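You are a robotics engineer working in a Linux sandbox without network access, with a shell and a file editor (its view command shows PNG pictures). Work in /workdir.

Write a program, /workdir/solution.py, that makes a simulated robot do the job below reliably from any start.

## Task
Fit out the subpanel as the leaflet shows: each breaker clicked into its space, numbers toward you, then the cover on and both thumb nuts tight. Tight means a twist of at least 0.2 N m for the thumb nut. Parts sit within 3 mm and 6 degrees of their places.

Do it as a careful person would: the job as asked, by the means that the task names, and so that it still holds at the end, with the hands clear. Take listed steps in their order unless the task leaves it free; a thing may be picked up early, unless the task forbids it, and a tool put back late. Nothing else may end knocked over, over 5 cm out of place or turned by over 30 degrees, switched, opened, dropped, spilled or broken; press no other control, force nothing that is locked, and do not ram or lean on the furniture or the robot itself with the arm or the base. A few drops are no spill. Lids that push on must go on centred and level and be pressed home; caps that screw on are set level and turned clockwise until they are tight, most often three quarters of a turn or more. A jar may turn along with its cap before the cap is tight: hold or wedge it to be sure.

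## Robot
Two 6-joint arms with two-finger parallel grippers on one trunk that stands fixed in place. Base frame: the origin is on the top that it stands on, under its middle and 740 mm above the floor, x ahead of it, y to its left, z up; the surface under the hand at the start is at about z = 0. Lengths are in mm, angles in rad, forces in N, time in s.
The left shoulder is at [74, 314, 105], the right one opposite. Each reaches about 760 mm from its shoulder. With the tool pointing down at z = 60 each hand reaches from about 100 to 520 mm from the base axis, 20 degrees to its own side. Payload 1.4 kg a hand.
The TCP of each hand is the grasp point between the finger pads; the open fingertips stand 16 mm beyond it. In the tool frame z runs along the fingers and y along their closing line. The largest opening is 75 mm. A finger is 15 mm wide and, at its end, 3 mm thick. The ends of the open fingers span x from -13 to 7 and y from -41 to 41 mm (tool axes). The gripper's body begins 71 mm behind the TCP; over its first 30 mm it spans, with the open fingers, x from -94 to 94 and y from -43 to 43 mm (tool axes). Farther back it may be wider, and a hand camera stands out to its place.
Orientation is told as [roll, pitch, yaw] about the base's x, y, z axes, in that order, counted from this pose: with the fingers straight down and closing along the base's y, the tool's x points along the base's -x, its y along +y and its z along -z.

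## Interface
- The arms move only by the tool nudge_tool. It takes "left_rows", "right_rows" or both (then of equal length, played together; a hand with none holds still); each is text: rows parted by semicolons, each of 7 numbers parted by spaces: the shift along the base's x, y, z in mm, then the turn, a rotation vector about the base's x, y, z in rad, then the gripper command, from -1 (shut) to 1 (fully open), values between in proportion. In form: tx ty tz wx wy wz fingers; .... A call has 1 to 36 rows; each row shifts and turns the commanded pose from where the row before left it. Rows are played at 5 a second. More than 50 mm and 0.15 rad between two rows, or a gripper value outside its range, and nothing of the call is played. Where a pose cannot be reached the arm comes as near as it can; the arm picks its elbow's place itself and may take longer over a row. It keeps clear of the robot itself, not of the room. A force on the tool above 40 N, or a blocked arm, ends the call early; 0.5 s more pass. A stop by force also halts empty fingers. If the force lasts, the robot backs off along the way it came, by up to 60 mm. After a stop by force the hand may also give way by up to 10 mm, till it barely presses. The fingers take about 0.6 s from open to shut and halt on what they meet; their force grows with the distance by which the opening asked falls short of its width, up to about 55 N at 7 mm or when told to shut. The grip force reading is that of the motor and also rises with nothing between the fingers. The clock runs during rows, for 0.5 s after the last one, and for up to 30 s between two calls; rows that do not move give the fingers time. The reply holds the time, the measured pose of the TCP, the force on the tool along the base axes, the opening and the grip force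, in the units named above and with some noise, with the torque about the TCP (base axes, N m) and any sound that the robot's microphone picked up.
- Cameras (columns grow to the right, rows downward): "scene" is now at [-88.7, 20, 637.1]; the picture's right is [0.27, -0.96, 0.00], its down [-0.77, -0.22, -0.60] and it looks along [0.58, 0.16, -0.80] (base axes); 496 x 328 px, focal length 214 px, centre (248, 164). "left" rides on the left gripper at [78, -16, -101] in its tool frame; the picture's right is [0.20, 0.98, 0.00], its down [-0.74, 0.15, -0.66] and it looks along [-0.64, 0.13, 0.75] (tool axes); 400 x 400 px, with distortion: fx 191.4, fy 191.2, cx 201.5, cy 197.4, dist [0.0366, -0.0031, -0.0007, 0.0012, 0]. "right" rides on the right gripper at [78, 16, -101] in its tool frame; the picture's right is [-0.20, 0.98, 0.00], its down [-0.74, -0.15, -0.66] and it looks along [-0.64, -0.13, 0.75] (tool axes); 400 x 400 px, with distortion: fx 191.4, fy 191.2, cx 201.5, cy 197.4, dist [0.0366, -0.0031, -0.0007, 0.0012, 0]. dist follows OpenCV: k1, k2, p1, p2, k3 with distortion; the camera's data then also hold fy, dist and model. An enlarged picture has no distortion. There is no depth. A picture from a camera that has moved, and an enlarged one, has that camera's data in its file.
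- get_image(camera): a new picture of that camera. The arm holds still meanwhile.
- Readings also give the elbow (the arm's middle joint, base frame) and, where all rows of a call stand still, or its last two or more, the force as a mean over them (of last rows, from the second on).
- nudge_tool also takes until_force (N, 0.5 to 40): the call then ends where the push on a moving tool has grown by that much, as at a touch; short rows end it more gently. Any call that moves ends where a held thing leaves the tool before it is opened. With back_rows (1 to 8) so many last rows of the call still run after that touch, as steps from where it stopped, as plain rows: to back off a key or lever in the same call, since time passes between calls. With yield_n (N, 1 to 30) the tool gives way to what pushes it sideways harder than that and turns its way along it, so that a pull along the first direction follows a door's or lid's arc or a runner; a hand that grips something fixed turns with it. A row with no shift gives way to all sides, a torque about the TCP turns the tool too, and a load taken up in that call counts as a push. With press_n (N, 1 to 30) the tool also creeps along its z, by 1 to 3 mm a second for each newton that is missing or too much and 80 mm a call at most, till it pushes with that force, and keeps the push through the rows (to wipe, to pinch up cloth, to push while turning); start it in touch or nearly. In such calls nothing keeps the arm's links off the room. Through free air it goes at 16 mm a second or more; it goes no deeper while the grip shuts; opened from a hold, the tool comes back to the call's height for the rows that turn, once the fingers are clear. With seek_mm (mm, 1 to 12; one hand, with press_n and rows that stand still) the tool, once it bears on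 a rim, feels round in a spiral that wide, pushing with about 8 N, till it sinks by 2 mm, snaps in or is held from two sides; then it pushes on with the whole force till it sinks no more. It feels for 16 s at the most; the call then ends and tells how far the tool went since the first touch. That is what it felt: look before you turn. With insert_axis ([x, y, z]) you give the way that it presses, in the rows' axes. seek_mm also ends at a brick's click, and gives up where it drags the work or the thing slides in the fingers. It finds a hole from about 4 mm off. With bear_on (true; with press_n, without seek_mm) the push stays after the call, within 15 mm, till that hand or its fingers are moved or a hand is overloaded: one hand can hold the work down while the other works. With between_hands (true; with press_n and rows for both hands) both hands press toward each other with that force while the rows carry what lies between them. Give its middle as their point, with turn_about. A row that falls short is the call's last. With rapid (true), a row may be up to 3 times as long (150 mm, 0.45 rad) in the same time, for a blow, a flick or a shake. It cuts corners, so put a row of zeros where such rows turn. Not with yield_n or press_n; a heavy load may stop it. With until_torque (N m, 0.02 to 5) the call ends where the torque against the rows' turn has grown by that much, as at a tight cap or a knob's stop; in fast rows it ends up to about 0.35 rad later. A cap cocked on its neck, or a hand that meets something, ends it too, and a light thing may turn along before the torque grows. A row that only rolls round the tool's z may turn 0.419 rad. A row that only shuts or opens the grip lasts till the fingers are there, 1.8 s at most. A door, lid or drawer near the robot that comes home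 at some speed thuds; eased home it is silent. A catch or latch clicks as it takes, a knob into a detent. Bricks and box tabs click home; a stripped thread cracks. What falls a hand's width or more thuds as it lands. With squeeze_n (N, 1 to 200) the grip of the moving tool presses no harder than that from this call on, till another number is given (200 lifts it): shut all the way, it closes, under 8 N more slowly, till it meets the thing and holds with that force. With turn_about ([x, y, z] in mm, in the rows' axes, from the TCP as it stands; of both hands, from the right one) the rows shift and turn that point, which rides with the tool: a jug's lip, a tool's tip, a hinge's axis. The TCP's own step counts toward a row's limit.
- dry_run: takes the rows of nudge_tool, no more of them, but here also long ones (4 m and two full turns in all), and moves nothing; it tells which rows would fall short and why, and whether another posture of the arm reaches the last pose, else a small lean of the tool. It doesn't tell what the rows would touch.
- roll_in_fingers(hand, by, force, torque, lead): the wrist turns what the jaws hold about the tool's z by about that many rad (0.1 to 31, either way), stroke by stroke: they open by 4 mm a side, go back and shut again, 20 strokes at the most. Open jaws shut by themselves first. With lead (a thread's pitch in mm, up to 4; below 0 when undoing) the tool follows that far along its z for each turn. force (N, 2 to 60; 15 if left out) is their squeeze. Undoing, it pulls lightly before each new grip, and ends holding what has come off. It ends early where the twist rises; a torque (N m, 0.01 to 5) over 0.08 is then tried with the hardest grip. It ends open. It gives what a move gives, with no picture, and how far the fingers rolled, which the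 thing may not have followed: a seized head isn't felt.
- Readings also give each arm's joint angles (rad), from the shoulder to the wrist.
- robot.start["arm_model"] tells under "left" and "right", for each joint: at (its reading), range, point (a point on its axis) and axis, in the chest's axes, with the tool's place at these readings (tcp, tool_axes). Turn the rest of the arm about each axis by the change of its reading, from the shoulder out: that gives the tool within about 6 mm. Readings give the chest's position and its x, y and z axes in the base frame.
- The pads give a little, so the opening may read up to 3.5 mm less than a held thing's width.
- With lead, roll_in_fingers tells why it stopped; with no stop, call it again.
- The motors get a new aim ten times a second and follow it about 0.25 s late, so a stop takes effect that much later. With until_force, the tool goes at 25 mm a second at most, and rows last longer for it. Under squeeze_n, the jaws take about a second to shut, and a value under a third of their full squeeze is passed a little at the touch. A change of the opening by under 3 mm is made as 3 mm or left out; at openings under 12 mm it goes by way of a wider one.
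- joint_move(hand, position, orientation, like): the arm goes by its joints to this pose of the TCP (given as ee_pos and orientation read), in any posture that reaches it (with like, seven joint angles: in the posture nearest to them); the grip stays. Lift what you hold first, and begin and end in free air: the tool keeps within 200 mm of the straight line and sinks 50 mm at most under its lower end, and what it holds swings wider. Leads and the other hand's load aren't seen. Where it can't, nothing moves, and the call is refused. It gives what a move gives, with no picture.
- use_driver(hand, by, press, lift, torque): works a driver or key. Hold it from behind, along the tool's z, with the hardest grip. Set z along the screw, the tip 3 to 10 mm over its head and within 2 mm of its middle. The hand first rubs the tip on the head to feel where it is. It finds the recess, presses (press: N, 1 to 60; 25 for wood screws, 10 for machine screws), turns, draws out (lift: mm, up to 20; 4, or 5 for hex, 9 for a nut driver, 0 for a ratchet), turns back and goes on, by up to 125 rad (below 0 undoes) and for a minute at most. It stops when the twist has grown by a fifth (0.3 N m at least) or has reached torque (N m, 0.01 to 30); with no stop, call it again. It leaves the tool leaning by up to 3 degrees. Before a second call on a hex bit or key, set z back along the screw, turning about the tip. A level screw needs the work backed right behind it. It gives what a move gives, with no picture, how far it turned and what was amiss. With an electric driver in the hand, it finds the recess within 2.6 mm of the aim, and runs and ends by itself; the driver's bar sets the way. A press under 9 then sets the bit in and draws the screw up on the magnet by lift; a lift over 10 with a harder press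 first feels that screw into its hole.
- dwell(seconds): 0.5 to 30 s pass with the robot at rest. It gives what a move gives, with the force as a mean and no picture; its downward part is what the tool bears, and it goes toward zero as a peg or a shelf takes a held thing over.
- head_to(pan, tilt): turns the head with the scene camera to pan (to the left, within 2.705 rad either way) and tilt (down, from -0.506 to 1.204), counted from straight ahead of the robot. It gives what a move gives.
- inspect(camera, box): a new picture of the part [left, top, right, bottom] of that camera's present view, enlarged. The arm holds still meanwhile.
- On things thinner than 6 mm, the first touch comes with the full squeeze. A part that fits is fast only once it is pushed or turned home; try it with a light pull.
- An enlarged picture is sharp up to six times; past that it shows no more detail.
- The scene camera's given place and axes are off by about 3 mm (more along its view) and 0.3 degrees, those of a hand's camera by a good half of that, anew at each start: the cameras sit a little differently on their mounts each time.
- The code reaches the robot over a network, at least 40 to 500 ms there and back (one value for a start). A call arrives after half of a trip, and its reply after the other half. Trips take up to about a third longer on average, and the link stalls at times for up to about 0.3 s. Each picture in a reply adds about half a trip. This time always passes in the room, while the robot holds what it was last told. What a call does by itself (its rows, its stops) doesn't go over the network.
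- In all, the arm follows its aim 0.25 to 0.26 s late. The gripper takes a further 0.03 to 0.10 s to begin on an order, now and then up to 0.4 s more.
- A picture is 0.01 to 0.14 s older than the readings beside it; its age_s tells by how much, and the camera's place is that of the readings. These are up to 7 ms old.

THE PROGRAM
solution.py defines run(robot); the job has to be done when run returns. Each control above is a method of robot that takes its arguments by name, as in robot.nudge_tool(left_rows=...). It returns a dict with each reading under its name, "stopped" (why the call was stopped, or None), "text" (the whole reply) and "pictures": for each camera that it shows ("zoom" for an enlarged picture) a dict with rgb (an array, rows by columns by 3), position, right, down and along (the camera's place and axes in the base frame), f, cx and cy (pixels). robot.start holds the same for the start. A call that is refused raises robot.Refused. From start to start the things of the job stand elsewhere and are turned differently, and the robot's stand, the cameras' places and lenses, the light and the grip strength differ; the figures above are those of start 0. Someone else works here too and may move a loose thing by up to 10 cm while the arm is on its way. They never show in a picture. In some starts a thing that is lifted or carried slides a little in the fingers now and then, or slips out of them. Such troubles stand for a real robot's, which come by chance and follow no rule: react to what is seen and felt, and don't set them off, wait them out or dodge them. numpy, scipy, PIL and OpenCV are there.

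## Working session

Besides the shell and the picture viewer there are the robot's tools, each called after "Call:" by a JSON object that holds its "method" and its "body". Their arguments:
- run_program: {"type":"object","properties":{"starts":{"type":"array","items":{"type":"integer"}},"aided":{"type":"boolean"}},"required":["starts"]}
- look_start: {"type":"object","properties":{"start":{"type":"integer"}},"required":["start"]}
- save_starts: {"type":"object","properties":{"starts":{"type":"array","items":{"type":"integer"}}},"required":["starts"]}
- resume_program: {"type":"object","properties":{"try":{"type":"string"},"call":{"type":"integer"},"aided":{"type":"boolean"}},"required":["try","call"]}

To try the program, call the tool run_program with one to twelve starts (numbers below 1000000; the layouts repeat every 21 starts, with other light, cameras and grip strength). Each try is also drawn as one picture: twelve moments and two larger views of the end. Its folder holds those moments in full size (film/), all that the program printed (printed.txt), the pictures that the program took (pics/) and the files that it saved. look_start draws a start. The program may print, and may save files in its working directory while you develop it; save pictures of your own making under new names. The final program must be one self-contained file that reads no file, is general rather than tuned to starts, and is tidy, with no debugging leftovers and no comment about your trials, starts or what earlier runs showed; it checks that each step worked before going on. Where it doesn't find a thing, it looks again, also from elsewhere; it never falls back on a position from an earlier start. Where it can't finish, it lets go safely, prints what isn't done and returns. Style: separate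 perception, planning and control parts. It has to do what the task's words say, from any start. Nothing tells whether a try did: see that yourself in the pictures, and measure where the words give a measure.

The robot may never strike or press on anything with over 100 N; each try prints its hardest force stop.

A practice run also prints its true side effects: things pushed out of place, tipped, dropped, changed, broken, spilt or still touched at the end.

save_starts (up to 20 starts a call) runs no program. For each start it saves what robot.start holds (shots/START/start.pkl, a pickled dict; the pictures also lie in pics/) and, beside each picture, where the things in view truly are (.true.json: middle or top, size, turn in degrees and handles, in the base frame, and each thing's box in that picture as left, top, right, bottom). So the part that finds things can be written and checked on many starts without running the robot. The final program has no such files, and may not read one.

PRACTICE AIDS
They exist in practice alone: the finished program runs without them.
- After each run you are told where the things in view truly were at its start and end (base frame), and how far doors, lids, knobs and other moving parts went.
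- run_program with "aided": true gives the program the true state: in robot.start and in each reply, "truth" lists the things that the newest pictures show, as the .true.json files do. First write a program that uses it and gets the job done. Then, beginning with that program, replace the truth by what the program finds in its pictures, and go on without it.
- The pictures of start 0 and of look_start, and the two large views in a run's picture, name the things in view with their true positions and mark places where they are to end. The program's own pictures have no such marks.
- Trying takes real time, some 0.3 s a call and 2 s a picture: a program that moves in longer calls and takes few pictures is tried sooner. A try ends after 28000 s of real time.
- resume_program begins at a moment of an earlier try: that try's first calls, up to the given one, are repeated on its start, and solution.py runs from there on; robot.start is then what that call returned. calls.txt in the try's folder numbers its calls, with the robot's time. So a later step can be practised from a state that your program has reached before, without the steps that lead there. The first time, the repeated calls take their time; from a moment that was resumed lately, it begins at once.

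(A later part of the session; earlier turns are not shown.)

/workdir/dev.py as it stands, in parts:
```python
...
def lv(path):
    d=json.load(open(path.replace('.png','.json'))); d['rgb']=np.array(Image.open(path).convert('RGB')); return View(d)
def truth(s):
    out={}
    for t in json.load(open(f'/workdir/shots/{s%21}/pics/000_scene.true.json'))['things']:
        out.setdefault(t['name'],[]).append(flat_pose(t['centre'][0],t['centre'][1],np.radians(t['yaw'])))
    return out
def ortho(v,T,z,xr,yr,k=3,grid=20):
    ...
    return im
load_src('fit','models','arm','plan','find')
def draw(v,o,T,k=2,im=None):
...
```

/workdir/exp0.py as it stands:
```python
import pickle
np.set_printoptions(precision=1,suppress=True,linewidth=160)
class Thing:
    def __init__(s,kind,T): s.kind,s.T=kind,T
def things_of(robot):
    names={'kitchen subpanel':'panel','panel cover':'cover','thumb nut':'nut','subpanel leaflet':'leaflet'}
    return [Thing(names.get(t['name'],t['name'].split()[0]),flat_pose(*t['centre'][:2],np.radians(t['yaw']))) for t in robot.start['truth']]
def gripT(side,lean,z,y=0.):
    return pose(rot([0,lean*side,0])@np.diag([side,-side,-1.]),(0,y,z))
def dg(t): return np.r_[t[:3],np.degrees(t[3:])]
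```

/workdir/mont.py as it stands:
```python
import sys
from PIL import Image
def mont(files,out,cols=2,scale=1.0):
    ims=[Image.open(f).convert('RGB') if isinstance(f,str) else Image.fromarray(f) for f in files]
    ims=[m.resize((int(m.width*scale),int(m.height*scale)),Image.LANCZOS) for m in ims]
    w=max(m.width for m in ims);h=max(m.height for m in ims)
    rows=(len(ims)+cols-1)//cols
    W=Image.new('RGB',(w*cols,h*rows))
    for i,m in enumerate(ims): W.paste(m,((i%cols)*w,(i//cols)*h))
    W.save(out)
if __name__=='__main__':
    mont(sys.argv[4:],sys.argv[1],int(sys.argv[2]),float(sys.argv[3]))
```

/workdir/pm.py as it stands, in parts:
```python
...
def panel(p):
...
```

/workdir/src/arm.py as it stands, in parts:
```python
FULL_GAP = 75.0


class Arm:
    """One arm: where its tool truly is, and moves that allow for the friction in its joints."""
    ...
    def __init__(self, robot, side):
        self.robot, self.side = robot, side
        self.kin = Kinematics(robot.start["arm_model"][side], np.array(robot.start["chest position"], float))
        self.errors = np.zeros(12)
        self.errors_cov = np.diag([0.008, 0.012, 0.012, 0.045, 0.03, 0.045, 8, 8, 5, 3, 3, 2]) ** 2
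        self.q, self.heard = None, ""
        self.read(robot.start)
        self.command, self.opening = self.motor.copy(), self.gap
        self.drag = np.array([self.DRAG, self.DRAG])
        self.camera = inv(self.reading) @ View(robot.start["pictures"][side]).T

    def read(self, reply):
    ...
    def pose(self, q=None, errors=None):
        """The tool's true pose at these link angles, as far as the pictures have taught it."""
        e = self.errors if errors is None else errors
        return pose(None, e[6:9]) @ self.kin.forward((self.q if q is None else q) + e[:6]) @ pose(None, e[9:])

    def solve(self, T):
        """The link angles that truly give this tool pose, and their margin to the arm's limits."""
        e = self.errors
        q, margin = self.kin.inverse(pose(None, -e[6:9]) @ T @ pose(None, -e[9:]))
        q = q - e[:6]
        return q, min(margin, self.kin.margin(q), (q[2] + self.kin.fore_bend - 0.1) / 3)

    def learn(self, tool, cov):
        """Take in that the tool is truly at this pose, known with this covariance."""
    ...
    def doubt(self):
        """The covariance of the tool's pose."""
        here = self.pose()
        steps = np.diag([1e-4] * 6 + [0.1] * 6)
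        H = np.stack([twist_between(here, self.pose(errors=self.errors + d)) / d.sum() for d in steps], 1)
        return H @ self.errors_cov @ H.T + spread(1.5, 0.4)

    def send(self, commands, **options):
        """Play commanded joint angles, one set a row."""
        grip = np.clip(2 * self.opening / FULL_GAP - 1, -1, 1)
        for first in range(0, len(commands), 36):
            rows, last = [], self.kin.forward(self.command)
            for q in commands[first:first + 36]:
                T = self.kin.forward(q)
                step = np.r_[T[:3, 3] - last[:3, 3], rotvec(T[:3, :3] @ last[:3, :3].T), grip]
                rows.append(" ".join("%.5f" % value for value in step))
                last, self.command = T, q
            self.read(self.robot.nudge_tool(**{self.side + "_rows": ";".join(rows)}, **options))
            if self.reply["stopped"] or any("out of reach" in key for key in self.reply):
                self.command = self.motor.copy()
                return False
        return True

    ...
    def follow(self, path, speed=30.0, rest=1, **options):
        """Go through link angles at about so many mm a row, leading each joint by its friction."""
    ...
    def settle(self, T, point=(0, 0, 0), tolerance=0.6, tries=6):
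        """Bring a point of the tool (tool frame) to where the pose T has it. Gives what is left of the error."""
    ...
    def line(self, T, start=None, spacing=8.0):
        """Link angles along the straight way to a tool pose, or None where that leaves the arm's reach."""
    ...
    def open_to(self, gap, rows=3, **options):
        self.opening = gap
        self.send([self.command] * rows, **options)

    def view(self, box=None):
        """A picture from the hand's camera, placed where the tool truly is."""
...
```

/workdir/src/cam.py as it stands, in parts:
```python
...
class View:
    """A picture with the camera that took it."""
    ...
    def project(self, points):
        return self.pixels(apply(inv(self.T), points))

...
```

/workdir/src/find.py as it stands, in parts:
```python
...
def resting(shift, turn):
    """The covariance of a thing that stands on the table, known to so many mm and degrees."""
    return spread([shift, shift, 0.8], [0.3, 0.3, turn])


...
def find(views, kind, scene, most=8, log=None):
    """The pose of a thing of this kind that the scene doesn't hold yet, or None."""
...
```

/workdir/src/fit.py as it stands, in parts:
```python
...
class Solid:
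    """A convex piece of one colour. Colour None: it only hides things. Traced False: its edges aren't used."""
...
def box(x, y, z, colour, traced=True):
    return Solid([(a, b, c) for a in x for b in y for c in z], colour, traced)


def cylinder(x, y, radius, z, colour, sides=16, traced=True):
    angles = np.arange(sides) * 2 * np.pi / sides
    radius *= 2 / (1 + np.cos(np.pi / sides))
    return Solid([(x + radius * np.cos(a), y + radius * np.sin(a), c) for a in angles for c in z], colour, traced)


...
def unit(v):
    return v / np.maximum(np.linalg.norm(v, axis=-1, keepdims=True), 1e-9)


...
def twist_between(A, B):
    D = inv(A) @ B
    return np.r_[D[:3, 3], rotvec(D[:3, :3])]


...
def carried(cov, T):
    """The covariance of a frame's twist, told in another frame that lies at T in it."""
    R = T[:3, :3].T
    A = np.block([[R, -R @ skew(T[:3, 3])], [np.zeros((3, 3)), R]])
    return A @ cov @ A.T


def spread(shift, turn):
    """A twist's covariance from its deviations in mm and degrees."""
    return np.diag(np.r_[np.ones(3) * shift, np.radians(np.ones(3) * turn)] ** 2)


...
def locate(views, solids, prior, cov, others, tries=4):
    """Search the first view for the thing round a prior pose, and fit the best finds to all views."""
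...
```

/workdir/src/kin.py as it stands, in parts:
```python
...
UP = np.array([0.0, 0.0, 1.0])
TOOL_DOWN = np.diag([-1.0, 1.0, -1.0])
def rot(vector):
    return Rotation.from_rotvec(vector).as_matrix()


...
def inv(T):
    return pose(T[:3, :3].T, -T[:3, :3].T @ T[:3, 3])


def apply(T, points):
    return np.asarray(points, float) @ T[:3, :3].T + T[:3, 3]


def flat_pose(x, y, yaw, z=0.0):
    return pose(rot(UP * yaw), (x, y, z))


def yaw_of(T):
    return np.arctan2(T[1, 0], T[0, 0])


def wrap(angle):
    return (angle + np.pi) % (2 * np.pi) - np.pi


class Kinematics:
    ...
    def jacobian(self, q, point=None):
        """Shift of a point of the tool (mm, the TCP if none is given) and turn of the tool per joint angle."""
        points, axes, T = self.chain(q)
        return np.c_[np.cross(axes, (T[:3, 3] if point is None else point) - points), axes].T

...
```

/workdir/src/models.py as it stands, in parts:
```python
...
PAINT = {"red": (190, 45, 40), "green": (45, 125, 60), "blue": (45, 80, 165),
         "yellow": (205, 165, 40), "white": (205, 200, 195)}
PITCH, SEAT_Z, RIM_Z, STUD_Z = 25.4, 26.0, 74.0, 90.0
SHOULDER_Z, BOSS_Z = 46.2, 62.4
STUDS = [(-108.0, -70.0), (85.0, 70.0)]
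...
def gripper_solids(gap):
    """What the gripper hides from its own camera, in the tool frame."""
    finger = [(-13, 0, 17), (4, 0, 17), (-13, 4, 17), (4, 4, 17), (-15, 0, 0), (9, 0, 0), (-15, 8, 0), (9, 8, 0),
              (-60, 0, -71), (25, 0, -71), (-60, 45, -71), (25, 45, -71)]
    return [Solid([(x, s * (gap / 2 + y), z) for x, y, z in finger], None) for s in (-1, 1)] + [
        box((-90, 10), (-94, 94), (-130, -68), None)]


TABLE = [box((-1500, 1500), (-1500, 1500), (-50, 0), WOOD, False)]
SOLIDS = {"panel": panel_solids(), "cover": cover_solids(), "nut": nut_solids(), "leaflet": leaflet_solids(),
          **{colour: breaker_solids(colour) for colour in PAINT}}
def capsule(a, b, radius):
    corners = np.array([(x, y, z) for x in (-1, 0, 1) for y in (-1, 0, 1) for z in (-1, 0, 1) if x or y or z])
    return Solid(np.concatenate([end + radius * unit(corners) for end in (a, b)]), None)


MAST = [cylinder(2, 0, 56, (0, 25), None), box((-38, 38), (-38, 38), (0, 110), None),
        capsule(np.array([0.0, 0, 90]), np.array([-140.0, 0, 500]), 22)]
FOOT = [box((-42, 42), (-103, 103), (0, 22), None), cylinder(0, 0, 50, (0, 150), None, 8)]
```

```bash
cd /workdir && cat > src/plan.py <<'E'
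def breaker_hulls(colour):
    w = 24.8 if colour == "green" else 12.2
    return [box((-w, w), (-38, 38), (0, SHOULDER_Z), None), box((-w, w), (-22, 22), (SHOULDER_Z, 71), None)]


HULLS = {"panel": [box((-155, 155), (-107, 107), (0, 18), None), box((-135, 135), (-95, 95), (18, RIM_Z), None)]
         + [box((x - 4, x + 4), (y - 4, y + 4), (RIM_Z, STUD_Z), None) for x, y in STUDS],
         "cover": [box((-135, 135), (-95, 95), (0, 3), None), box((-106, 106), (-27, 27), (3, 21), None)],
         "nut": [cylinder(0, 0, 13, (0, 16), None, 8)],
         "leaflet": [Solid([(x, y, z) for x in (-212, 212) for y, z in ((-97, 0), (110, 0), (50, 267), (60, 267))], None)],
         **{colour: breaker_hulls(colour) for colour in PAINT}}
FINGERTIP = np.array([(-7, 0, 17.5), (5, 0, 17.5), (7, 0, 5), (-13, 0, 5)])
PAD = np.array([-1.0, 0.0, 10.0])


def load_balls(kind):
    """Balls (x, y, z, radius) that stand for a carried thing, in its own frame."""
    if kind == "cover":
        return np.array([(x, y, 1.5, 1.5) for x in np.linspace(-135, 135, 12) for y in np.linspace(-95, 95, 9)])
    if kind == "nut":
        return np.array([(x, y, 5, 5) for x in (-7, 7) for y in (-7, 7)])
    w = 19 if kind == "green" else 6
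    return np.array([(x, y, z, 6) for x in (-w, 0, w) for y in (-33, -11, 11, 33) for z in (6, 23, 40)])


def hand_balls(gap, camera):
    """Balls (x, y, z, radius) that cover the gripper and its camera, in the tool frame."""
    finger = [(3, 2, 14, 2.5), (-5, 2, 14, 2.5), (3, 3, 5, 4), (-9, 3, 5, 4), (0, 5, -8, 7), (-13, 5, -8, 7),
              (-3, 9, -24, 10), (-22, 9, -24, 10), (-10, 15, -42, 15), (-36, 15, -42, 15),
              (-18, 22, -60, 20), (-52, 22, -60, 20)]
    balls = [(x, s * (gap / 2 + y), z, r) for x, y, z, r in finger for s in (-1, 1)]
    balls += [(x, y, -88, 19) for x in (-76, -44, -14) for y in np.linspace(-1, 1, 7) * (45 + gap * 0.43)]
    balls += [(-44, 0, z, 36) for z in (-115, -145)]
    balls += [(*(camera + [6, 0, -8]), 22), (*(camera * 0.55 + [-10, 0, -58]), 14)]
    return np.array(balls, float)


class Grip:
    """A way to hold a thing: the tool's pose in the thing's frame, with the fingertips just above a floor."""

    def __init__(self, turn, lean, floor, width, along=0.0):
        R = rot(UP * turn) @ rot([0, lean, 0]) @ np.diag([1.0, -1.0, -1.0])
        height = floor - ((FINGERTIP - PAD) @ R[2]).min()
        self.T = pose(R, np.array([along, 0, height]) - R @ PAD)
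        self.turn, self.lean, self.along, self.width = turn, lean, along, width
        self.opening = min(width + 22, FULL_GAP)
        self.cost = abs(lean - 0.08) + abs(along) / 100
        self.steady = abs(lean) < 0.42 and along == 0


def grips_for(kind):
    leans = np.arange(-0.12, 1.4, 0.1)
    if kind == "cover":
        grips = [Grip(turn, lean, 4.0, 53, along) for turn in (0, np.pi) for lean in leans[:10]
                 for along in (0, 30, -30, 60, -60, 90, -90)]
    elif kind == "nut":
        grips = [Grip(turn, lean, 2.0, 25) for turn in np.arange(12) * np.pi / 6 for lean in leans[:10]]
    else:
        grips = [Grip(turn, lean, SHOULDER_Z + 0.8, 44) for turn in (0, np.pi) for lean in leans]
    return sorted(grips, key=lambda grip: grip.cost)


GRIPS = {kind: grips_for(kind) for kind in ("cover", "nut", *PAINT)}


class Planner:
    """Grips, free spots and free ways for one arm among the things on the table."""

    def __init__(self, arm, idle, things):
        self.arm, self.things = arm, things
        p = arm.kin.points
        wrist = apply(arm.kin.tool, arm.kin.wrist)
        self.arm_balls = [(2, np.array([(*(p[2] + (p[3] - p[2]) * s), 38) for s in (0.2, 0.4, 0.6, 0.8, 1)])),
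                          (3, np.array([(*wrist, 42), (*(wrist + (p[4] - wrist) * 1.4), 36)]))]
        self.fixed = [(MAST, np.eye(4)), (FOOT, pose(None, arm.kin.base))] + idle.solids()
        self.feet = [arm.kin.base[:2], idle.kin.base[:2], np.zeros(2)]
        self.table_points = []

    def obstacles(self, ignore=()):
        """The planes of all convex obstacles in the base frame, and where each obstacle's planes begin."""
        scene = self.fixed + [(HULLS[thing.kind], thing.T) for thing in self.things if thing not in ignore]
        planes = [solid.planes @ inv(T) for solids, T in scene for solid in solids]
        return np.concatenate(planes), np.cumsum([0] + [len(p) for p in planes[:-1]])

    @staticmethod
    def apart(centres, obstacles):
        planes, starts = obstacles
        return np.maximum.reduceat(centres @ planes[:, :3].T + planes[:, 3], starts, axis=-1).min(-1)

    def clearance(self, path, gap, obstacles, load=None, tips=True):
        """For each set of link angles, the least distance from the arm, hand and load to anything."""
        arm, q = self.arm, np.atleast_2d(path)
        links, tool = pose(None, arm.errors[6:9]) @ arm.kin.links(q + arm.errors[:6]), arm.pose(q)
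        hand = hand_balls(gap, arm.camera[:3, 3])
        groups = [(tool, hand if tips else hand[hand[:, 2] < -15])] + [(links[:, j], b) for j, b in self.arm_balls]
        if load is not None:
            groups.append((tool @ load[1], load_balls(load[0])))
        centres = np.concatenate([b[:, :3] @ T[:, :3, :3].transpose(0, 2, 1) + T[:, None, :3, 3] for T, b in groups], 1)
        radii = np.concatenate([b[:, 3] for _, b in groups])
        return (np.minimum(self.apart(centres, obstacles), centres[..., 2]) - radii).min(1)

    def reach(self, T, most=1.3):
        """Link angles for the tool pose, leaning outward as little as its reach demands."""
        out = unit((T[:3, 3] - self.arm.kin.base) * [1, 1, 0])
        for lean in np.arange(0, most + 0.01, 0.04):
            q, margin = self.arm.solve(pose(rot(np.cross(out, UP) * lean) @ T[:3, :3], T[:3, 3]))
            if margin > 0.04:
                return q
        return None

    def above(self, T, height):
        """The tool pose from which to come down to T: higher by so much, and drawn in or leant as its reach demands."""
        out = unit((T[:3, 3] - self.arm.kin.base) * [1, 1, 0])
        for lean, back in ((0, 0), (0, 0.3), (0.1, 0), (0.2, 0), (0.1, 0.5), (0.3, 0.3)):
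            raised = pose(rot(np.cross(out, UP) * lean) @ T[:3, :3], T[:3, 3] + height * (UP - back * out))
            if self.arm.solve(raised)[1] > 0.04:
                return raised
        return None

    def allows(self, T, grip, obstacles, rise=20.0, room=6.0):
        """Whether the hand can get to a thing at T with this grip, and go straight up from there."""
        tool = T @ grip.T
        solved = [self.arm.solve(pose(None, UP * up) @ tool) for up in (0, rise)]
        if min(margin for _, margin in solved) < 0.05 or self.above(tool, 55) is None:
            return False
        path = [q for q, _ in solved]
        return (self.clearance(path, grip.opening, obstacles, tips=False).min() > room
                and self.clearance(path, grip.opening, obstacles).min() > 0)

    def grip_for(self, thing, T, goal_grips):
        """The best of these grips that the hand can take on the thing at T."""
        obstacles = self.obstacles([thing])
        return next((grip for grip in goal_grips if self.allows(T, grip, obstacles)), None)

    def spots(self, thing, yaws):
        """Free places on the table for a thing, within the area on which things are known to stand."""
        area = ConvexHull(self.feet + self.table_points).equations
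        xy = GRID[::6, ::6].reshape(-1, 2)
        xy = xy[(xy @ area[:, :2].T + area[:, 2]).max(1) < -15]
        xy = xy[np.abs(np.linalg.norm(xy - self.feet[0], axis=1) - 410) < 220]
        obstacles, balls = self.obstacles([thing]), load_balls(thing.kind)
        for yaw in yaws:
            centres = apply(flat_pose(0, 0, yaw), balls[:, :3]) + np.c_[xy, np.zeros(len(xy))][:, None]
            room = np.array([(self.apart(c, obstacles) - balls[:, 3]).min() for c in centres])
            yield from ((flat_pose(*p, yaw), r) for p, r in zip(xy, room) if r > 18)

    def staging(self, thing, goal_grips, goal_yaw):
        """A grip that moves the thing to a spot where one of the goal's grips can be taken, and that spot."""
        obstacles = self.obstacles([thing])
        picks = [grip for grip in GRIPS[thing.kind] if self.allows(thing.T, grip, obstacles)][:8]
        yaw = yaw_of(thing.T)
        yaws = yaw + wrap(goal_yaw - yaw) * np.array([0, 0.5, 1])
        if thing.kind == "cover":
            yaws = np.r_[yaws, yaw - 0.3, yaw + 0.3]

        def cost(spot):
            T, room = spot
            return (np.linalg.norm(T[:2, 3] - thing.T[:2, 3]) + 60 * abs(wrap(yaw_of(T) - yaw)) - 4 * min(room, 50)
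                    + 2 * max(np.linalg.norm(T[:2, 3] - self.feet[0]) - 400, 0))

        for T, _ in sorted(self.spots(thing, yaws), key=cost) if picks else ():
            if any(self.allows(T, grip, obstacles, 30, 12) for grip in goal_grips):
                grip = next((grip for grip in picks if self.allows(T, grip, obstacles)), None)
                if grip is not None:
                    return grip, T
        return None

    def route(self, start, goal, gap, load=None, ignore=(), room=22.0):
        """Link angles to pass through from start to goal, keeping room round the arm. None: no way found."""
        obstacles, limits = self.obstacles(ignore), self.arm.kin.limits
        ends = np.array([start, goal])
        at_ends = self.clearance(ends, gap, obstacles, load)
        lever = np.array([400, 450, 350, 240, 200, 120])

        def free(a, b):
            path = np.linspace(a, b, int(np.linalg.norm((b - a) * lever) / 14) + 2)
            away = np.linalg.norm((path[:, None] - ends) * lever, axis=2)
            needed = np.minimum(room, (at_ends - 1 + 0.12 * away).min(1))
            return (self.clearance(path, gap, obstacles, load) >= needed).all()

        def lifted(q):
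            T = self.arm.pose(q)
            inward = unit((self.arm.kin.base - T[:3, 3]) * [1, 1, 0])
            found = [self.reach(pose(None, UP * up + inward * back) @ T)
                     for back in (0, 70, 140) for up in (40, 90, 150, 220)]
            return [q] + [v for v in found if v is not None and free(q, v)]

        def length(path):
            return np.linalg.norm(np.diff(path, axis=0) * lever, axis=1).sum()

        if free(start, goal):
            return [goal]
        firsts, lasts = lifted(start), lifted(goal)
        for a, b in sorted(((a, b) for a in firsts for b in lasts), key=lambda v: length([start, *v, goal])):
            if free(a, b):
                return [v for v in (a, b) if v is not start and v is not goal] + [goal]
        random, ways = np.random.default_rng(0), []
        for _ in range(150):
            via = start + (goal - start) * random.uniform() + random.normal(size=6) * [0.15, 0.4, 0.4, 0.4, 0.3, 0.3]
            via = np.clip(via - [0, 0.3, 0, 0, 0, 0], limits[:, 0] + 0.1, limits[:, 1] - 0.1)
            if self.arm.solve(self.arm.pose(via))[1] > 0.05:
                a = next((v for v in firsts if free(v, via)), None)
                b = None if a is None else next((v for v in lasts if free(via, v)), None)
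                if b is not None:
                    ways.append([v for v in (a, via, b) if v is not start and v is not goal] + [goal])
            if len(ways) > 3:
                break
        return min(ways, key=lambda way: length([start] + way), default=None)
E
python3 - <<'E'
s=open('/workdir/src/arm.py').read()
s=s.replace('''    def send(self, commands''','''    def solids(self):
        """The arm's parts as a scene."""
        links = pose(None, self.errors[6:9]) @ self.kin.links(self.q + self.errors[:6])
        return list(zip(self.limbs, links[1:4])) + [(FOOT, pose(None, self.kin.base)),
                                                    (gripper_solids(self.gap) + self.wrist, self.pose())]

    def send(self, commands''')
s=s.replace('''        self.camera = inv(self.reading) @ View(robot.start["pictures"][side]).T
''','''        self.lens = View(robot.start["pictures"][side])
        self.camera = inv(self.reading) @ self.lens.T
        joints = [*self.kin.points[1:4], apply(self.kin.tool, self.kin.wrist)]
        self.limbs = [[capsule(a, b, 46)] for a, b in zip(joints, joints[1:])]
        self.wrist = [capsule(self.kin.wrist + [0, 0, 45], self.kin.wrist, 40)]
''')
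s=s.replace("FULL_GAP = 75.0\n\n\n","")
open('/workdir/src/arm.py','w').write(s)
s=open('/workdir/src/models.py').read()
s=s.replace("SHOULDER_Z, BOSS_Z = 46.2, 62.4","SHOULDER_Z, BOSS_Z, FULL_GAP = 46.2, 62.4, 75.0")
open('/workdir/src/models.py','w').write(s)
E
sed -i "s/'arm','plan','find'/'find','arm','plan'/" dev.py
cat > t5.py <<'E'
from dev import *
import time
names={'kitchen subpanel':'panel','panel cover':'cover','thumb nut':'nut','subpanel leaflet':'leaflet'}
class Th:
    def __init__(s,k,T): s.kind,s.T=k,T
class R: pass
ORDER=[("green",1.5),("red",3),("blue",4),("white",5),("red",6),("yellow",7),("blue",8)]
for s in [int(a) for a in sys.argv[1:]] or [s for s in range(20) if s!=16]:
    t0=time.time(); r=R(); r.start=pickle.load(open(f'shots/{s}/start.pkl','rb'))
    th=[Th(names.get(k,k.split()[0]),T) for k,v in truth(s).items() for T in v]; P=th[0].T
    arms=sorted([Arm(r,x) for x in('left','right')],key=lambda a:np.linalg.norm(a.kin.base-P[:3,3]))
    arm=arms[0]; pl=Planner(arm,arms[1],th); pl.table_points=[t.T[:2,3] for t in th]
    jobs=[(k,pose(None,((n-4.5)*PITCH,0,SEAT_Z)),55) for k,n in ORDER]+[('cover',pose(None,(0,0,RIM_Z)),30)]+[('nut',pose(None,(x,y,77)),20) for x,y in STUDS]
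    done=[]; out=[]
    for k,L,rise in jobs:
        t=min((t for t in th if t.kind==k and t not in done),key=lambda t:np.linalg.norm(arm.kin.base-t.T[:3,3]))
        ob=pl.obstacles([t]); G=P@L
        gg=[g for g in GRIPS[k] if g.steady and pl.allows(G,g,ob,rise,4)]
        if k=='nut': g=pl.grip_for(t,t.T,GRIPS[k]); out.append(f'nut {g.lean:.1f}>{min(abs(x.lean) for x in gg):.1f}/{len(gg)}' if g and gg else 'NUT?')
        else:
            g=pl.grip_for(t,t.T,gg)
            if g: out.append(f'{k[:3]} {g.lean:.1f}')
            else:
                st=pl.staging(t,gg,yaw_of(G))
                out.append(f'{k[:3]} [{st[0].lean:.1f},{st[0].along:.0f},{np.linalg.norm(st[1][:2,3]-t.T[:2,3]):.0f}]{gg[0].lean:.1f}' if st else f'{k.upper()}? gg={len(gg)} picks={sum(pl.allows(t.T,g,ob) for g in GRIPS[k])} r={np.linalg.norm(arm.kin.base-t.T[:3,3]):.0f}')
        t.T=G; done.append(t)
    print(s,f'{time.time()-t0:.0f}s','|'.join(out))
E
python3 t5.py
```

```text
0 0s gre 0.3|red 0.3|blu [0.7,0,93]-0.0|whi 0.2|red 0.4|YELLOW? gg=6 picks=0 r=656|blu [0.5,0,151]0.1|COVER? gg=7 picks=0 r=709|nut 0.1>0.0/35|nut 0.1>0.0/20
1 1s gre 0.1|red 0.1|blu [0.4,0,128]0.1|whi [0.8,0,85]0.1|red 0.1|yel [1.0,0,243]0.1|blu [0.9,0,113]0.1|COVER? gg=8 picks=0 r=730|nut 0.1>0.0/43|nut 0.1>0.0/43
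2 1s gre [0.1,0,228]0.2|red -0.0|blu 0.1|whi 0.4|red 0.2|yel [1.1,0,427]0.1|blu [1.0,0,261]0.1|COVER? gg=10 picks=0 r=685|nut 0.1>0.0/44|nut 0.1>0.0/37
3 0s gre [0.1,0,71]0.2|red 0.1|BLUE? gg=7 picks=0 r=491|whi 0.3|red 0.1|YELLOW? gg=10 picks=0 r=681|blu 0.4|COVER? gg=10 picks=0 r=708|nut -0.0>0.0/42|NUT?
4 1s gre 0.2|red -0.0|blu [0.3,0,68]0.1|whi 0.3|RED? gg=7 picks=0 r=575|YELLOW? gg=8 picks=0 r=762|blu [0.9,0,378]0.1|COVER? gg=9 picks=0 r=761|nut 0.1>0.0/42|nut 0.1>0.0/23
5 0s gre 0.3|red 0.2|blu [0.2,0,4]0.2|whi [0.5,0,188]0.1|red 0.1|YELLOW? gg=7 picks=0 r=632|blu 0.4|COVER? gg=5 picks=0 r=687|nut 0.1>0.0/34|nut 0.4>0.0/31
6 0s gre [-0.0,0,96]0.4|red -0.1|blu [0.1,0,14]0.3|whi 0.2|red 0.4|YELLOW? gg=5 picks=0 r=723|blu [0.7,0,218]0.1|COVER? gg=7 picks=0 r=757|nut 0.1>0.0/31|nut 0.1>0.0/19
7 1s gre [0.2,0,37]0.2|red 0.1|blu 0.1|whi 0.4|red 0.3|yel [0.9,0,233]0.1|blu [0.9,0,217]0.1|COVER? gg=9 picks=0 r=694|nut 0.1>0.0/43|nut 0.1>0.0/37
8 1s gre 0.2|red 0.1|blu [0.1,0,26]0.1|whi [0.5,0,161]0.1|red 0.2|YELLOW? gg=9 picks=0 r=660|blu [0.9,0,367]0.1|COVER? gg=10 picks=0 r=731|nut 0.1>0.0/42|nut 0.1>0.0/34
9 1s gre [0.1,0,56]0.2|red 0.1|blu [0.1,0,28]0.1|whi [0.5,0,286]0.1|red 0.3|yel [1.0,0,229]0.1|blu [0.8,0,168]0.1|COVER? gg=5 picks=0 r=718|nut 0.1>0.0/41|nut 0.1>0.0/41
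10 1s GREEN? gg=5 picks=0 r=178|red 0.1|blu [0.6,0,31]0.1|whi 0.1|red 0.1|yel [1.0,0,196]0.1|blu [0.7,0,188]0.1|cov [0.8,0,185]0.1|nut 0.1>0.0/47|nut 0.1>0.0/48
11 1s gre 0.1|red 0.1|blu 0.1|whi [0.6,0,166]0.1|red 0.2|yel [0.8,0,186]0.1|blu [0.9,0,216]0.1|COVER? gg=6 picks=0 r=725|nut 0.1>0.0/43|nut 0.1>0.0/46
12 1s gre [-0.1,0,157]0.1|red 0.1|blu 0.1|whi 0.3|red 0.1|yel [1.0,0,276]0.1|blu [0.6,0,193]0.1|cov [0.8,0,262]0.1|nut 0.6>0.0/42|nut 0.1>0.0/47
13 1s gre 0.2|red [0.1,0,1]-0.0|blu [0.2,0,78]0.1|whi 0.1|red 0.3|yel [0.5,0,121]0.1|blu [0.7,0,190]0.1|COVER? gg=8 picks=0 r=693|nut 0.1>0.0/39|nut 0.1>0.0/31
14 0s gre 0.1|red 0.1|blu -0.0|whi 0.3|red 0.1|yel [1.0,0,205]0.1|blu [0.6,0,151]0.1|COVER? gg=8 picks=0 r=642|nut 0.1>0.0/43|nut 0.1>0.0/44
15 1s gre 0.1|red 0.1|blu 0.1|whi 0.1|red 0.3|yel [0.8,0,539]0.1|blu [0.8,0,150]0.1|COVER? gg=6 picks=1 r=679|nut 0.1>0.0/39|nut 0.1>0.0/47
17 0s gre 0.3|red 0.1|blu 0.1|whi 0.1|red 0.2|yel 0.1|BLUE? gg=3 picks=0 r=685|cov -0.0|nut -0.0>0.0/48|NUT?
18 1s gre [0.3,0,84]0.2|red 0.1|blu [0.4,0,114]0.1|whi [0.5,0,164]0.1|red 0.1|yel [1.0,0,234]0.1|blu [0.5,0,154]0.1|COVER? gg=10 picks=0 r=704|nut 0.1>0.0/43|nut 0.2>0.0/34
19 1s gre 0.2|red 0.1|blu 0.1|whi 0.1|RED? gg=8 picks=0 r=564|YELLOW? gg=8 picks=0 r=692|blu [0.9,0,445]0.1|COVER? gg=8 picks=0 r=766|nut 0.1>0.0/42|nut 0.1>0.0/39
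```

```bash
cd /workdir && cat > t6.py <<'E'
from dev import *
names={'kitchen subpanel':'panel','panel cover':'cover','thumb nut':'nut','subpanel leaflet':'leaflet'}
class Th:
    def __init__(s,k,T): s.kind,s.T=k,T
class R: pass
def diag(s,kind,idx,only=('panel','leaflet')):
    r=R(); r.start=pickle.load(open(f'shots/{s}/start.pkl','rb'))
    th=[Th(names.get(k,k.split()[0]),T) for k,v in truth(s).items() for T in v]; P=th[0].T
    arms=sorted([Arm(r,x) for x in('left','right')],key=lambda a:np.linalg.norm(a.kin.base-P[:3,3]))
    arm=arms[0]; t=sorted([t for t in th if t.kind==kind],key=lambda t:np.linalg.norm(arm.kin.base-t.T[:3,3]))[idx]
    pl=Planner(arm,arms[1],[x for x in th if x.kind in only]); d=t.T[:3,3]-arm.kin.base
    print('==',s,kind,'r',np.linalg.norm(d).round(),'off radial',np.degrees(wrap(yaw_of(t.T)+np.pi-np.arctan2(d[1],d[0]))).round())
    res=[]
    for g in GRIPS[kind]:
        q,m=arm.solve(t.T@g.T); c=pl.clearance(q,g.opening,pl.obstacles(),tips=False)[0]
        ct=pl.clearance(q,g.opening,(np.array([[0,0,1.,999]]),np.array([0])),tips=False)[0]
        res.append((min(m*100,c),f'  turn {g.turn:.1f} lean {g.lean:.2f} along {g.along} m {m:.2f} q {q} clear {c:.0f} table {ct:.0f} above {pl.above(t.T@g.T,55) is not None}'))
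    for _,x in sorted(res,reverse=True)[:2]: print(x)
for a in [(0,'yellow',0),(3,'blue',0),(3,'yellow',0),(3,'nut',1),(4,'red',1),(4,'yellow',0),(5,'yellow',0),(6,'yellow',0),(10,'green',0),(17,'blue',1),(17,'nut',1),(19,'red',1),(0,'cover',0),(1,'cover',0),(2,'cover',0),(4,'cover',0),(6,'cover',0),(14,'cover',0),(19,'cover',0)]: diag(*a)
E
python3 t6.py
```

```text
== 0 yellow r 656.0 off radial 52.0
  turn 0.0 lean 1.18 along 0.0 m 0.02 q [-0.18  1.28  0.41  0.63  2.54  0.65] clear -1 table -1 above True
  turn 0.0 lean 1.28 along 0.0 m 0.14 q [-0.17  1.15  0.76  0.27  2.61  0.54] clear -15 table -15 above True
== 3 blue r 491.0 off radial 97.0
  turn 0.0 lean -0.12 along 0.0 m 0.01 q [1.32 0.98 0.63 1.52 1.45 1.57] clear -0 table 76 above True
  turn 3.1 lean 0.88 along 0.0 m -0.07 q [ 1.23  1.05  0.6   1.6   0.7  -1.72] clear -3 table 45 above True
== 3 yellow r 681.0 off radial 29.0
  turn 0.0 lean 1.08 along 0.0 m 0.14 q [-0.24  1.08  0.77  0.3   2.12  0.33] clear 16 table 16 above True
  turn 0.0 lean 1.18 along 0.0 m 0.22 q [-0.23  1.02  0.99  0.04  2.16  0.28] clear 1 table 1 above True
== 3 nut r 547.0 off radial 80.0
  turn 3.7 lean 0.78 along 0.0 m 0.08 q [ 0.65  1.14  0.58  1.25  0.81 -1.33] clear 15 table 15 above True
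  turn 3.7 lean 0.68 along 0.0 m 0.02 q [ 0.68  1.21  0.4   1.37  0.91 -1.31] clear 25 table 29 above True
== 4 red r 575.0 off radial 33.0
  turn 0.0 lean 0.58 along 0.0 m 0.09 q [-0.    1.01  0.61  1.04  1.9   0.56] clear 13 table 76 above True
  turn 0.0 lean 0.68 along 0.0 m 0.19 q [0.01 0.86 0.92 0.79 1.97 0.54] clear -1 table 73 above True
== 4 yellow r 762.0 off radial 32.0
  turn 0.0 lean 1.38 along 0.0 m -0.73 q [-0.14  1.49  0.24  0.09  2.25  0.16] clear -31 table -31 above True
  turn 0.0 lean 1.28 along 0.0 m -1.12 q [-0.15  1.45  0.24  0.25  2.22  0.23] clear -19 table -19 above True
== 5 yellow r 632.0 off radial 65.0
  turn 0.0 lean 1.38 along 0.0 m -0.06 q [-0.13  1.42  0.24  0.74  2.88  0.81] clear -29 table -29 above True
  turn 0.0 lean 1.28 along 0.0 m -0.59 q [-0.14  1.37  0.24  0.96  2.79  0.97] clear -18 table -18 above True
== 6 yellow r 723.0 off radial 41.0
  turn 0.0 lean 1.38 along 0.0 m -0.12 q [-0.17  1.48  0.24  0.15  2.45  0.23] clear -29 table -29 above True
  turn 0.0 lean 1.28 along 0.0 m -0.52 q [-0.18  1.43  0.24  0.34  2.41  0.34] clear -16 table -16 above True
== 10 green r 178.0 off radial 163.0
  turn 3.1 lean 0.08 along 0.0 m 0.49 q [ 1.84 -0.26  2.28  1.04  1.55 -0.25] clear 2 table 79 above True
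  turn 3.1 lean 0.18 along 0.0 m 0.55 q [ 1.82 -0.36  2.34  0.99  1.52 -0.27] clear 1 table 79 above True
== 17 blue r 685.0 off radial 129.0
  turn 3.1 lean 1.28 along 0.0 m -0.19 q [-0.01  1.41  0.24  0.49  2.58  0.5 ] clear -15 table -15 above True
  turn 3.1 lean 1.38 along 0.0 m 0.08 q [-0.    1.3   0.58  0.09  2.64  0.36] clear -28 table -28 above True
== 17 nut r 526.0 off radial 167.0
  turn 3.1 lean 0.28 along 0.0 m 0.11 q [0.04 1.04 0.67 1.16 1.63 0.22] clear 6 table 34 above True
  turn 4.2 lean 0.28 along 0.0 m 0.04 q [ 0.02  1.14  0.48  1.34  1.36 -0.81] clear 6 table 34 above True
== 19 red r 564.0 off radial 74.0
  turn 0.0 lean 1.28 along 0.0 m -0.65 q [0.21 1.35 0.24 1.56 2.85 1.58] clear -20 table -20 above True
  turn 0.0 lean 1.18 along 0.0 m -0.66 q [0.19 1.32 0.24 1.54 2.75 1.53] clear -6 table -6 above True
== 0 cover r 709.0 off radial 44.0
  turn 0.0 lean 0.78 along 90 m -1.11 q [0.21 1.33 0.24 1.06 2.19 0.81] clear -14 table 8 above True
  turn 0.0 lean 0.78 along 60 m -1.61 q [0.17 1.34 0.24 1.03 2.17 0.77] clear -14 table 4 above True
== 1 cover r 730.0 off radial 63.0
  turn 0.0 lean 0.78 along 90 m -4.28 q [0.33 1.36 0.24 1.32 2.33 1.26] clear -14 table -10 above False
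  turn 0.0 lean 0.78 along 60 m -4.42 q [0.29 1.36 0.24 1.28 2.32 1.2 ] clear -11 table -11 above False
== 2 cover r 685.0 off radial 41.0
  turn 0.0 lean 0.78 along 90 m -0.04 q [0.11 1.32 0.24 1.04 2.17 0.76] clear 15 table 15 above True
  turn 0.0 lean 0.78 along 60 m -0.58 q [0.06 1.33 0.24 1.01 2.15 0.72] clear 11 table 11 above True
== 4 cover r 761.0 off radial 47.0
  turn 0.0 lean 0.78 along 90 m -3.13 q [0.26 1.36 0.24 1.07 2.22 0.87] clear -14 table -4 above False
  turn 0.0 lean 0.78 along 60 m -3.59 q [0.22 1.36 0.24 1.04 2.2  0.82] clear -7 table -7 above False
== 6 cover r 757.0 off radial 38.0
  turn 0.0 lean 0.78 along 90 m -2.05 q [0.16 1.35 0.24 0.97 2.13 0.68] clear -17 table 3 above True
  turn 0.0 lean 0.68 along 90 m -2.64 q [0.14 1.34 0.24 1.07 2.06 0.71] clear -29 table 12 above False
== 14 cover r 642.0 off radial 51.0
  turn 0.0 lean 0.78 along 90 m -0.01 q [ 0.59  1.28  0.31  1.18  0.87 -1.02] clear 17 table 17 above True
  turn 0.0 lean 0.78 along 60 m -0.31 q [ 0.64  1.32  0.24  1.17  0.89 -0.96] clear 2 table 15 above True
== 19 cover r 766.0 off radial 50.0
  turn 0.0 lean 0.78 along 90 m -3.64 q [0.23 1.36 0.24 1.11 2.24 0.93] clear -9 table -8 above False
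  turn 0.0 lean 0.78 along 60 m -4.05 q [0.19 1.36 0.24 1.07 2.22 0.88] clear -10 table -10 above False
```

```bash
cd /workdir
cat > t4.py <<'E'
from dev import *
def topmap(fs,s):
    im=None
    for f in fs:
        v=lv(f); o=ortho(v,np.eye(4),0,(-100,1100),(-500,1000),k=0.6,grid=0)
        im=o if im is None else np.where(im.sum(2,keepdims=True)>0,im,o)
    im=np.ascontiguousarray(im)
    px=lambda p:(int((p[0]+100)*.6),int((1000-p[1])*.6))
    names={'kitchen subpanel':'panel','panel cover':'cover','thumb nut':'nut','subpanel leaflet':'leaflet'}
    for k,v in truth(s).items():
        for T in v:
            for h in HULLS[names.get(k,k.split()[0])]:
                cv2.polylines(im,[cv2.convexHull(np.array([px(p) for p in apply(T,h.vertices)]))],True,(0,255,255),1)
    for r in (400,500,600,700): cv2.circle(im,px((60,300)),int(r*.6),(255,0,255),1)
    return im
mont([topmap(['shots/0/pics/000_scene.png'],0),topmap(['runs/009_start25/pics/005_scene.png'],4)],'/tmp/m.png',2)
E
python3 t4.py
```

```text
(no output)
```

View /tmp/m.png

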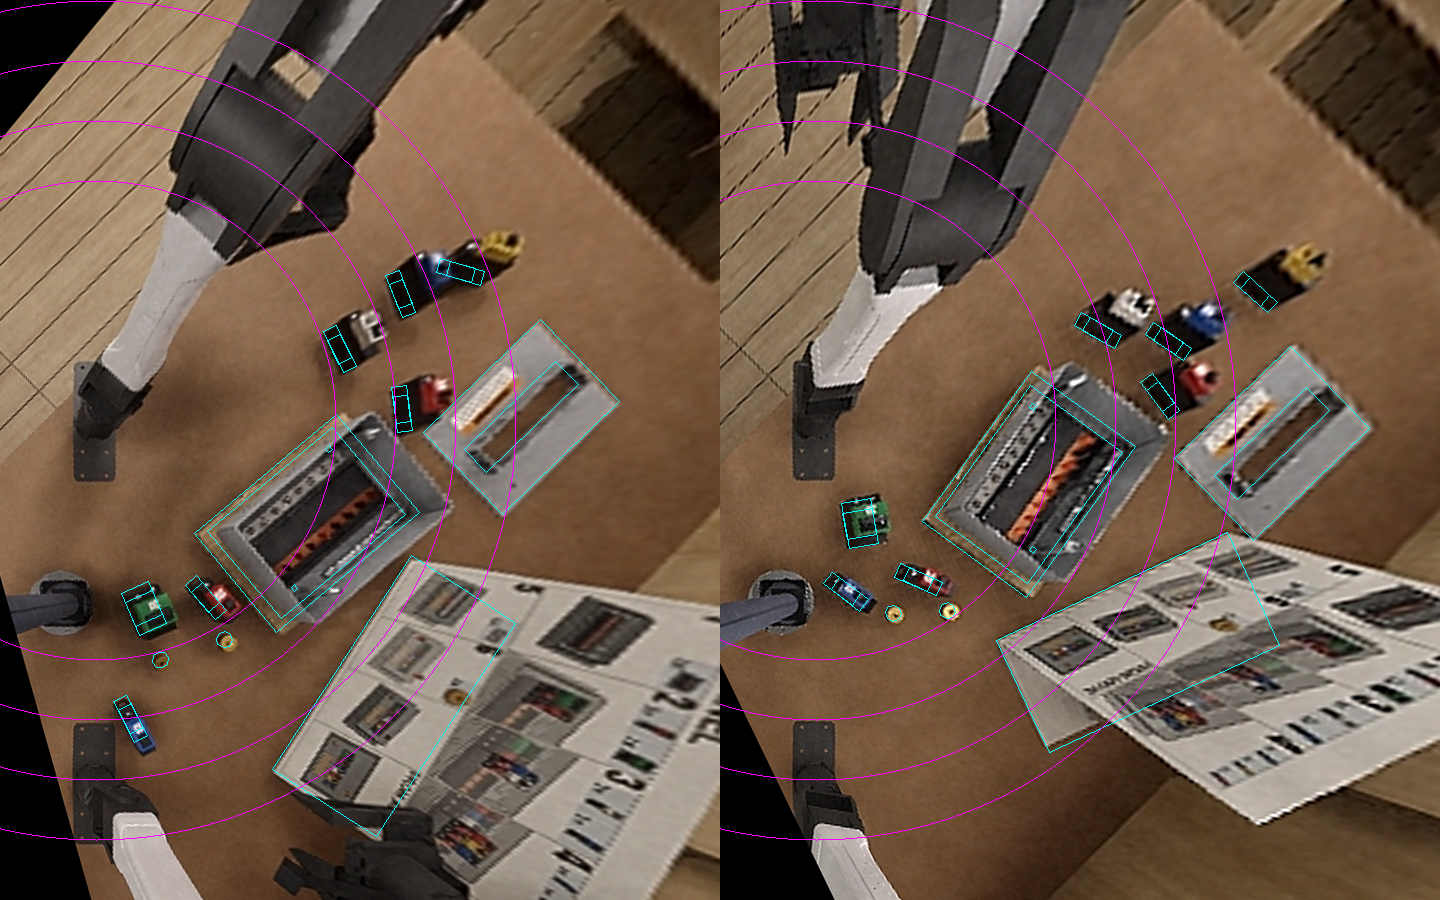

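```bash
cd /workdir && cat > build.sh <<'E'
#!/bin/bash
cd /workdir; cat src/kin.py src/cam.py src/fit.py src/models.py src/find.py src/arm.py src/plan.py "$@" > solution.py; python3 -c "import solution"
E
cat > exp.py <<'E'
def odd(reply):
    return {k:v for k,v in reply.items() if not k.startswith(('left_','right_','chest','head','left j','right j')) and k not in('text','pictures','truth','time_s') and v is not None}
def run(robot):
    things=things_of(robot); panel=things[0]
    arms=sorted([Arm(robot,x) for x in('left','right')],key=lambda a:np.linalg.norm(a.kin.base-panel.T[:3,3])); arm=arms[0]
    pl=Planner(arm,arms[1],things); side=1 if arm.side=='left' else -1
    def goto(T,load=None,ignore=()):
        q=pl.reach(T); way=pl.route(arm.q,q,arm.gap,load,ignore); ok=arm.follow(way)
        if not ok: print('route stopped',odd(arm.reply))
    def seen(v,thing,cov,extra=()):
        tool=arm.pose(); F=gripper_solids(arm.gap)
        return locate([v],SOLIDS[thing.kind],thing.T,cov+carried(arm.doubt(),inv(tool)@thing.T),lambda T:[(TABLE,T),(F,tool)]+list(extra))
    def calib(extra=()):
        v=arm.view(); f=seen(v,panel,spread(.1,.01),extra); tool=panel.T@inv(f.T)@arm.pose()
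        print('calib %.2f'%f.support,dg(twist_between(arm.pose(),tool))); arm.learn(tool,carried(f.cov,inv(f.T)@arm.pose()))
    for x,l in ((-30,.3),(60,0)):
        goto(panel.T@pose(None,(x*side,0,0))@gripT(side,l,135)); calib()
    def push(F,point=None):
        return arm.kin.jacobian(arm.q,point)[:3].T@F/arm.STIFFNESS
    if side==1:
        az=np.radians(32)
        def P(r,z,lean,roll): return pose(rot(UP*az)@rot([0,-lean,0])@TOOL_DOWN@rot(UP*roll),arm.kin.base+[r*np.cos(az),r*np.sin(az),z])
        for gap,lean,roll in ((0,1.5,0),(0,1.0,0),(70,1.5,.6),(70,1.5,-.6),(70,1.4,1.57),(0,1.4,1.57),(0,1.0,-1.57)):
            arm.open_to(gap); T=P(540,0,lean,roll); hb=hand_balls(gap,arm.camera[:3,3]); z0=-(apply(T,hb[:,:3])[:,2]-hb[:,3]).min()
            goto(P(540,z0+25,lean,roll)); arm.settle(P(540,z0+15,lean,roll),tolerance=1.5,tries=2); zs=[]
            for d in range(10,-60,-5):
                arm.follow([arm.solve(P(540,z0+d,lean,roll))[0]],rest=1)
                low=(apply(arm.pose(),hb[:,:3])[:,2]-hb[:,3]).min(); zs.append((d,round(low,1),round(float(arm.force[2]))))
                if arm.force[2]>7 and low>d+4 or arm.reply['stopped']: break
            print(gap,lean,roll,'z0',round(z0),[(a,float(b),c) for a,b,c in zs[-4:]],odd(arm.reply))
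            arm.follow([arm.solve(P(540,z0+40,lean,roll))[0]])
        robot.head_to(pan=0.9,tilt=0.8)
        for gap,roll in ((70,-0.8),(70,0.8),(0,0.8)):
            arm.open_to(gap); goto(pose(rot(UP*-0.6)@rot([0,-1.5,0])@TOOL_DOWN@rot(UP*roll),(480,400,230)))
            v=View(robot.get_image(camera='scene')['pictures']['scene']); c=v.project(apply(arm.pose(),[0,0,-80]))
            robot.inspect(camera='scene',box=[int(c[0]-70),int(c[1]-46),int(c[0]+70),int(c[1]+46)]); print(arm.pose().round(3).tolist(),arm.gap)
    else:
        cover=next(t for t in things if t.kind=='cover'); print(cover.T[:3,3],np.degrees(yaw_of(cover.T)))
        def where():
            t=next(t for t in robot.get_image(camera=arm.side)['truth'] if t['name']=='panel cover'); return t['centre'],t['yaw'],t['tilt']
        g=pl.grip_for(cover,cover.T,[g for g in GRIPS['cover'] if g.along==0]); print(g.turn,g.lean)
        T=cover.T@pose(None,(0,0,0))@pose(None,(0,60,0))@g.T
        arm.open_to(30); goto(pose(None,UP*30)@T); print(where())
        d=cover.T[:3,1]*-1
        for N in (5,12):
            arm.follow(arm.line(pose(None,UP*-2)@T),speed=8)
            path=arm.line(pose(None,UP*-2+d*30)@T,pose(None,UP*-2)@T,4); dq=push(-UP*N)
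            arm.send([arm.command+dq]*2); print('pressed',arm.pose()[:3,3],arm.force)
            lead=arm.lead(path[-1]-path[0])
            arm.send([q+dq+lead for q in path]+[path[-1]+dq+lead]); print('dragged',arm.pose()[:3,3],arm.force,odd(arm.reply),where())
            T=pose(None,d*30)@T; d=-d
            arm.follow(arm.line(pose(None,UP*10)@T))
        arm.follow(arm.line(pose(None,UP*40)@T)); arm.open_to(75)
        for along in (90,0):
            c,y,_=where(); cover.T=flat_pose(c[0],c[1],np.radians(y)); g=pl.grip_for(cover,cover.T,[g for g in GRIPS['cover'] if abs(g.along)==along]); T=cover.T@g.T
            goto(pose(None,UP*40)@T); v=arm.view(); f=seen(v,cover,resting(4,2)); print('cover %.2f'%f.support,dg(twist_between(cover.T,f.T)),g.turn,g.lean,g.along); T=f.T@g.T
            arm.follow(arm.line(T),speed=10); print(dg(arm.settle(T,tolerance=1,tries=2))); arm.open_to(0,5); print(arm.gap,arm.force)
            arm.follow(arm.line(pose(None,UP*40)@T),speed=8,rest=3); print('lifted',dg(twist_between(pose(None,UP*40)@T,arm.pose())),arm.force,arm.reply[arm.side+'_torque'],arm.gap,where(),odd(arm.reply))
            arm.follow(arm.line(T),speed=8); arm.open_to(75); arm.follow(arm.line(pose(None,UP*40)@T))
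E
./build.sh exp0.py exp.py
```

```text
(no output)
```

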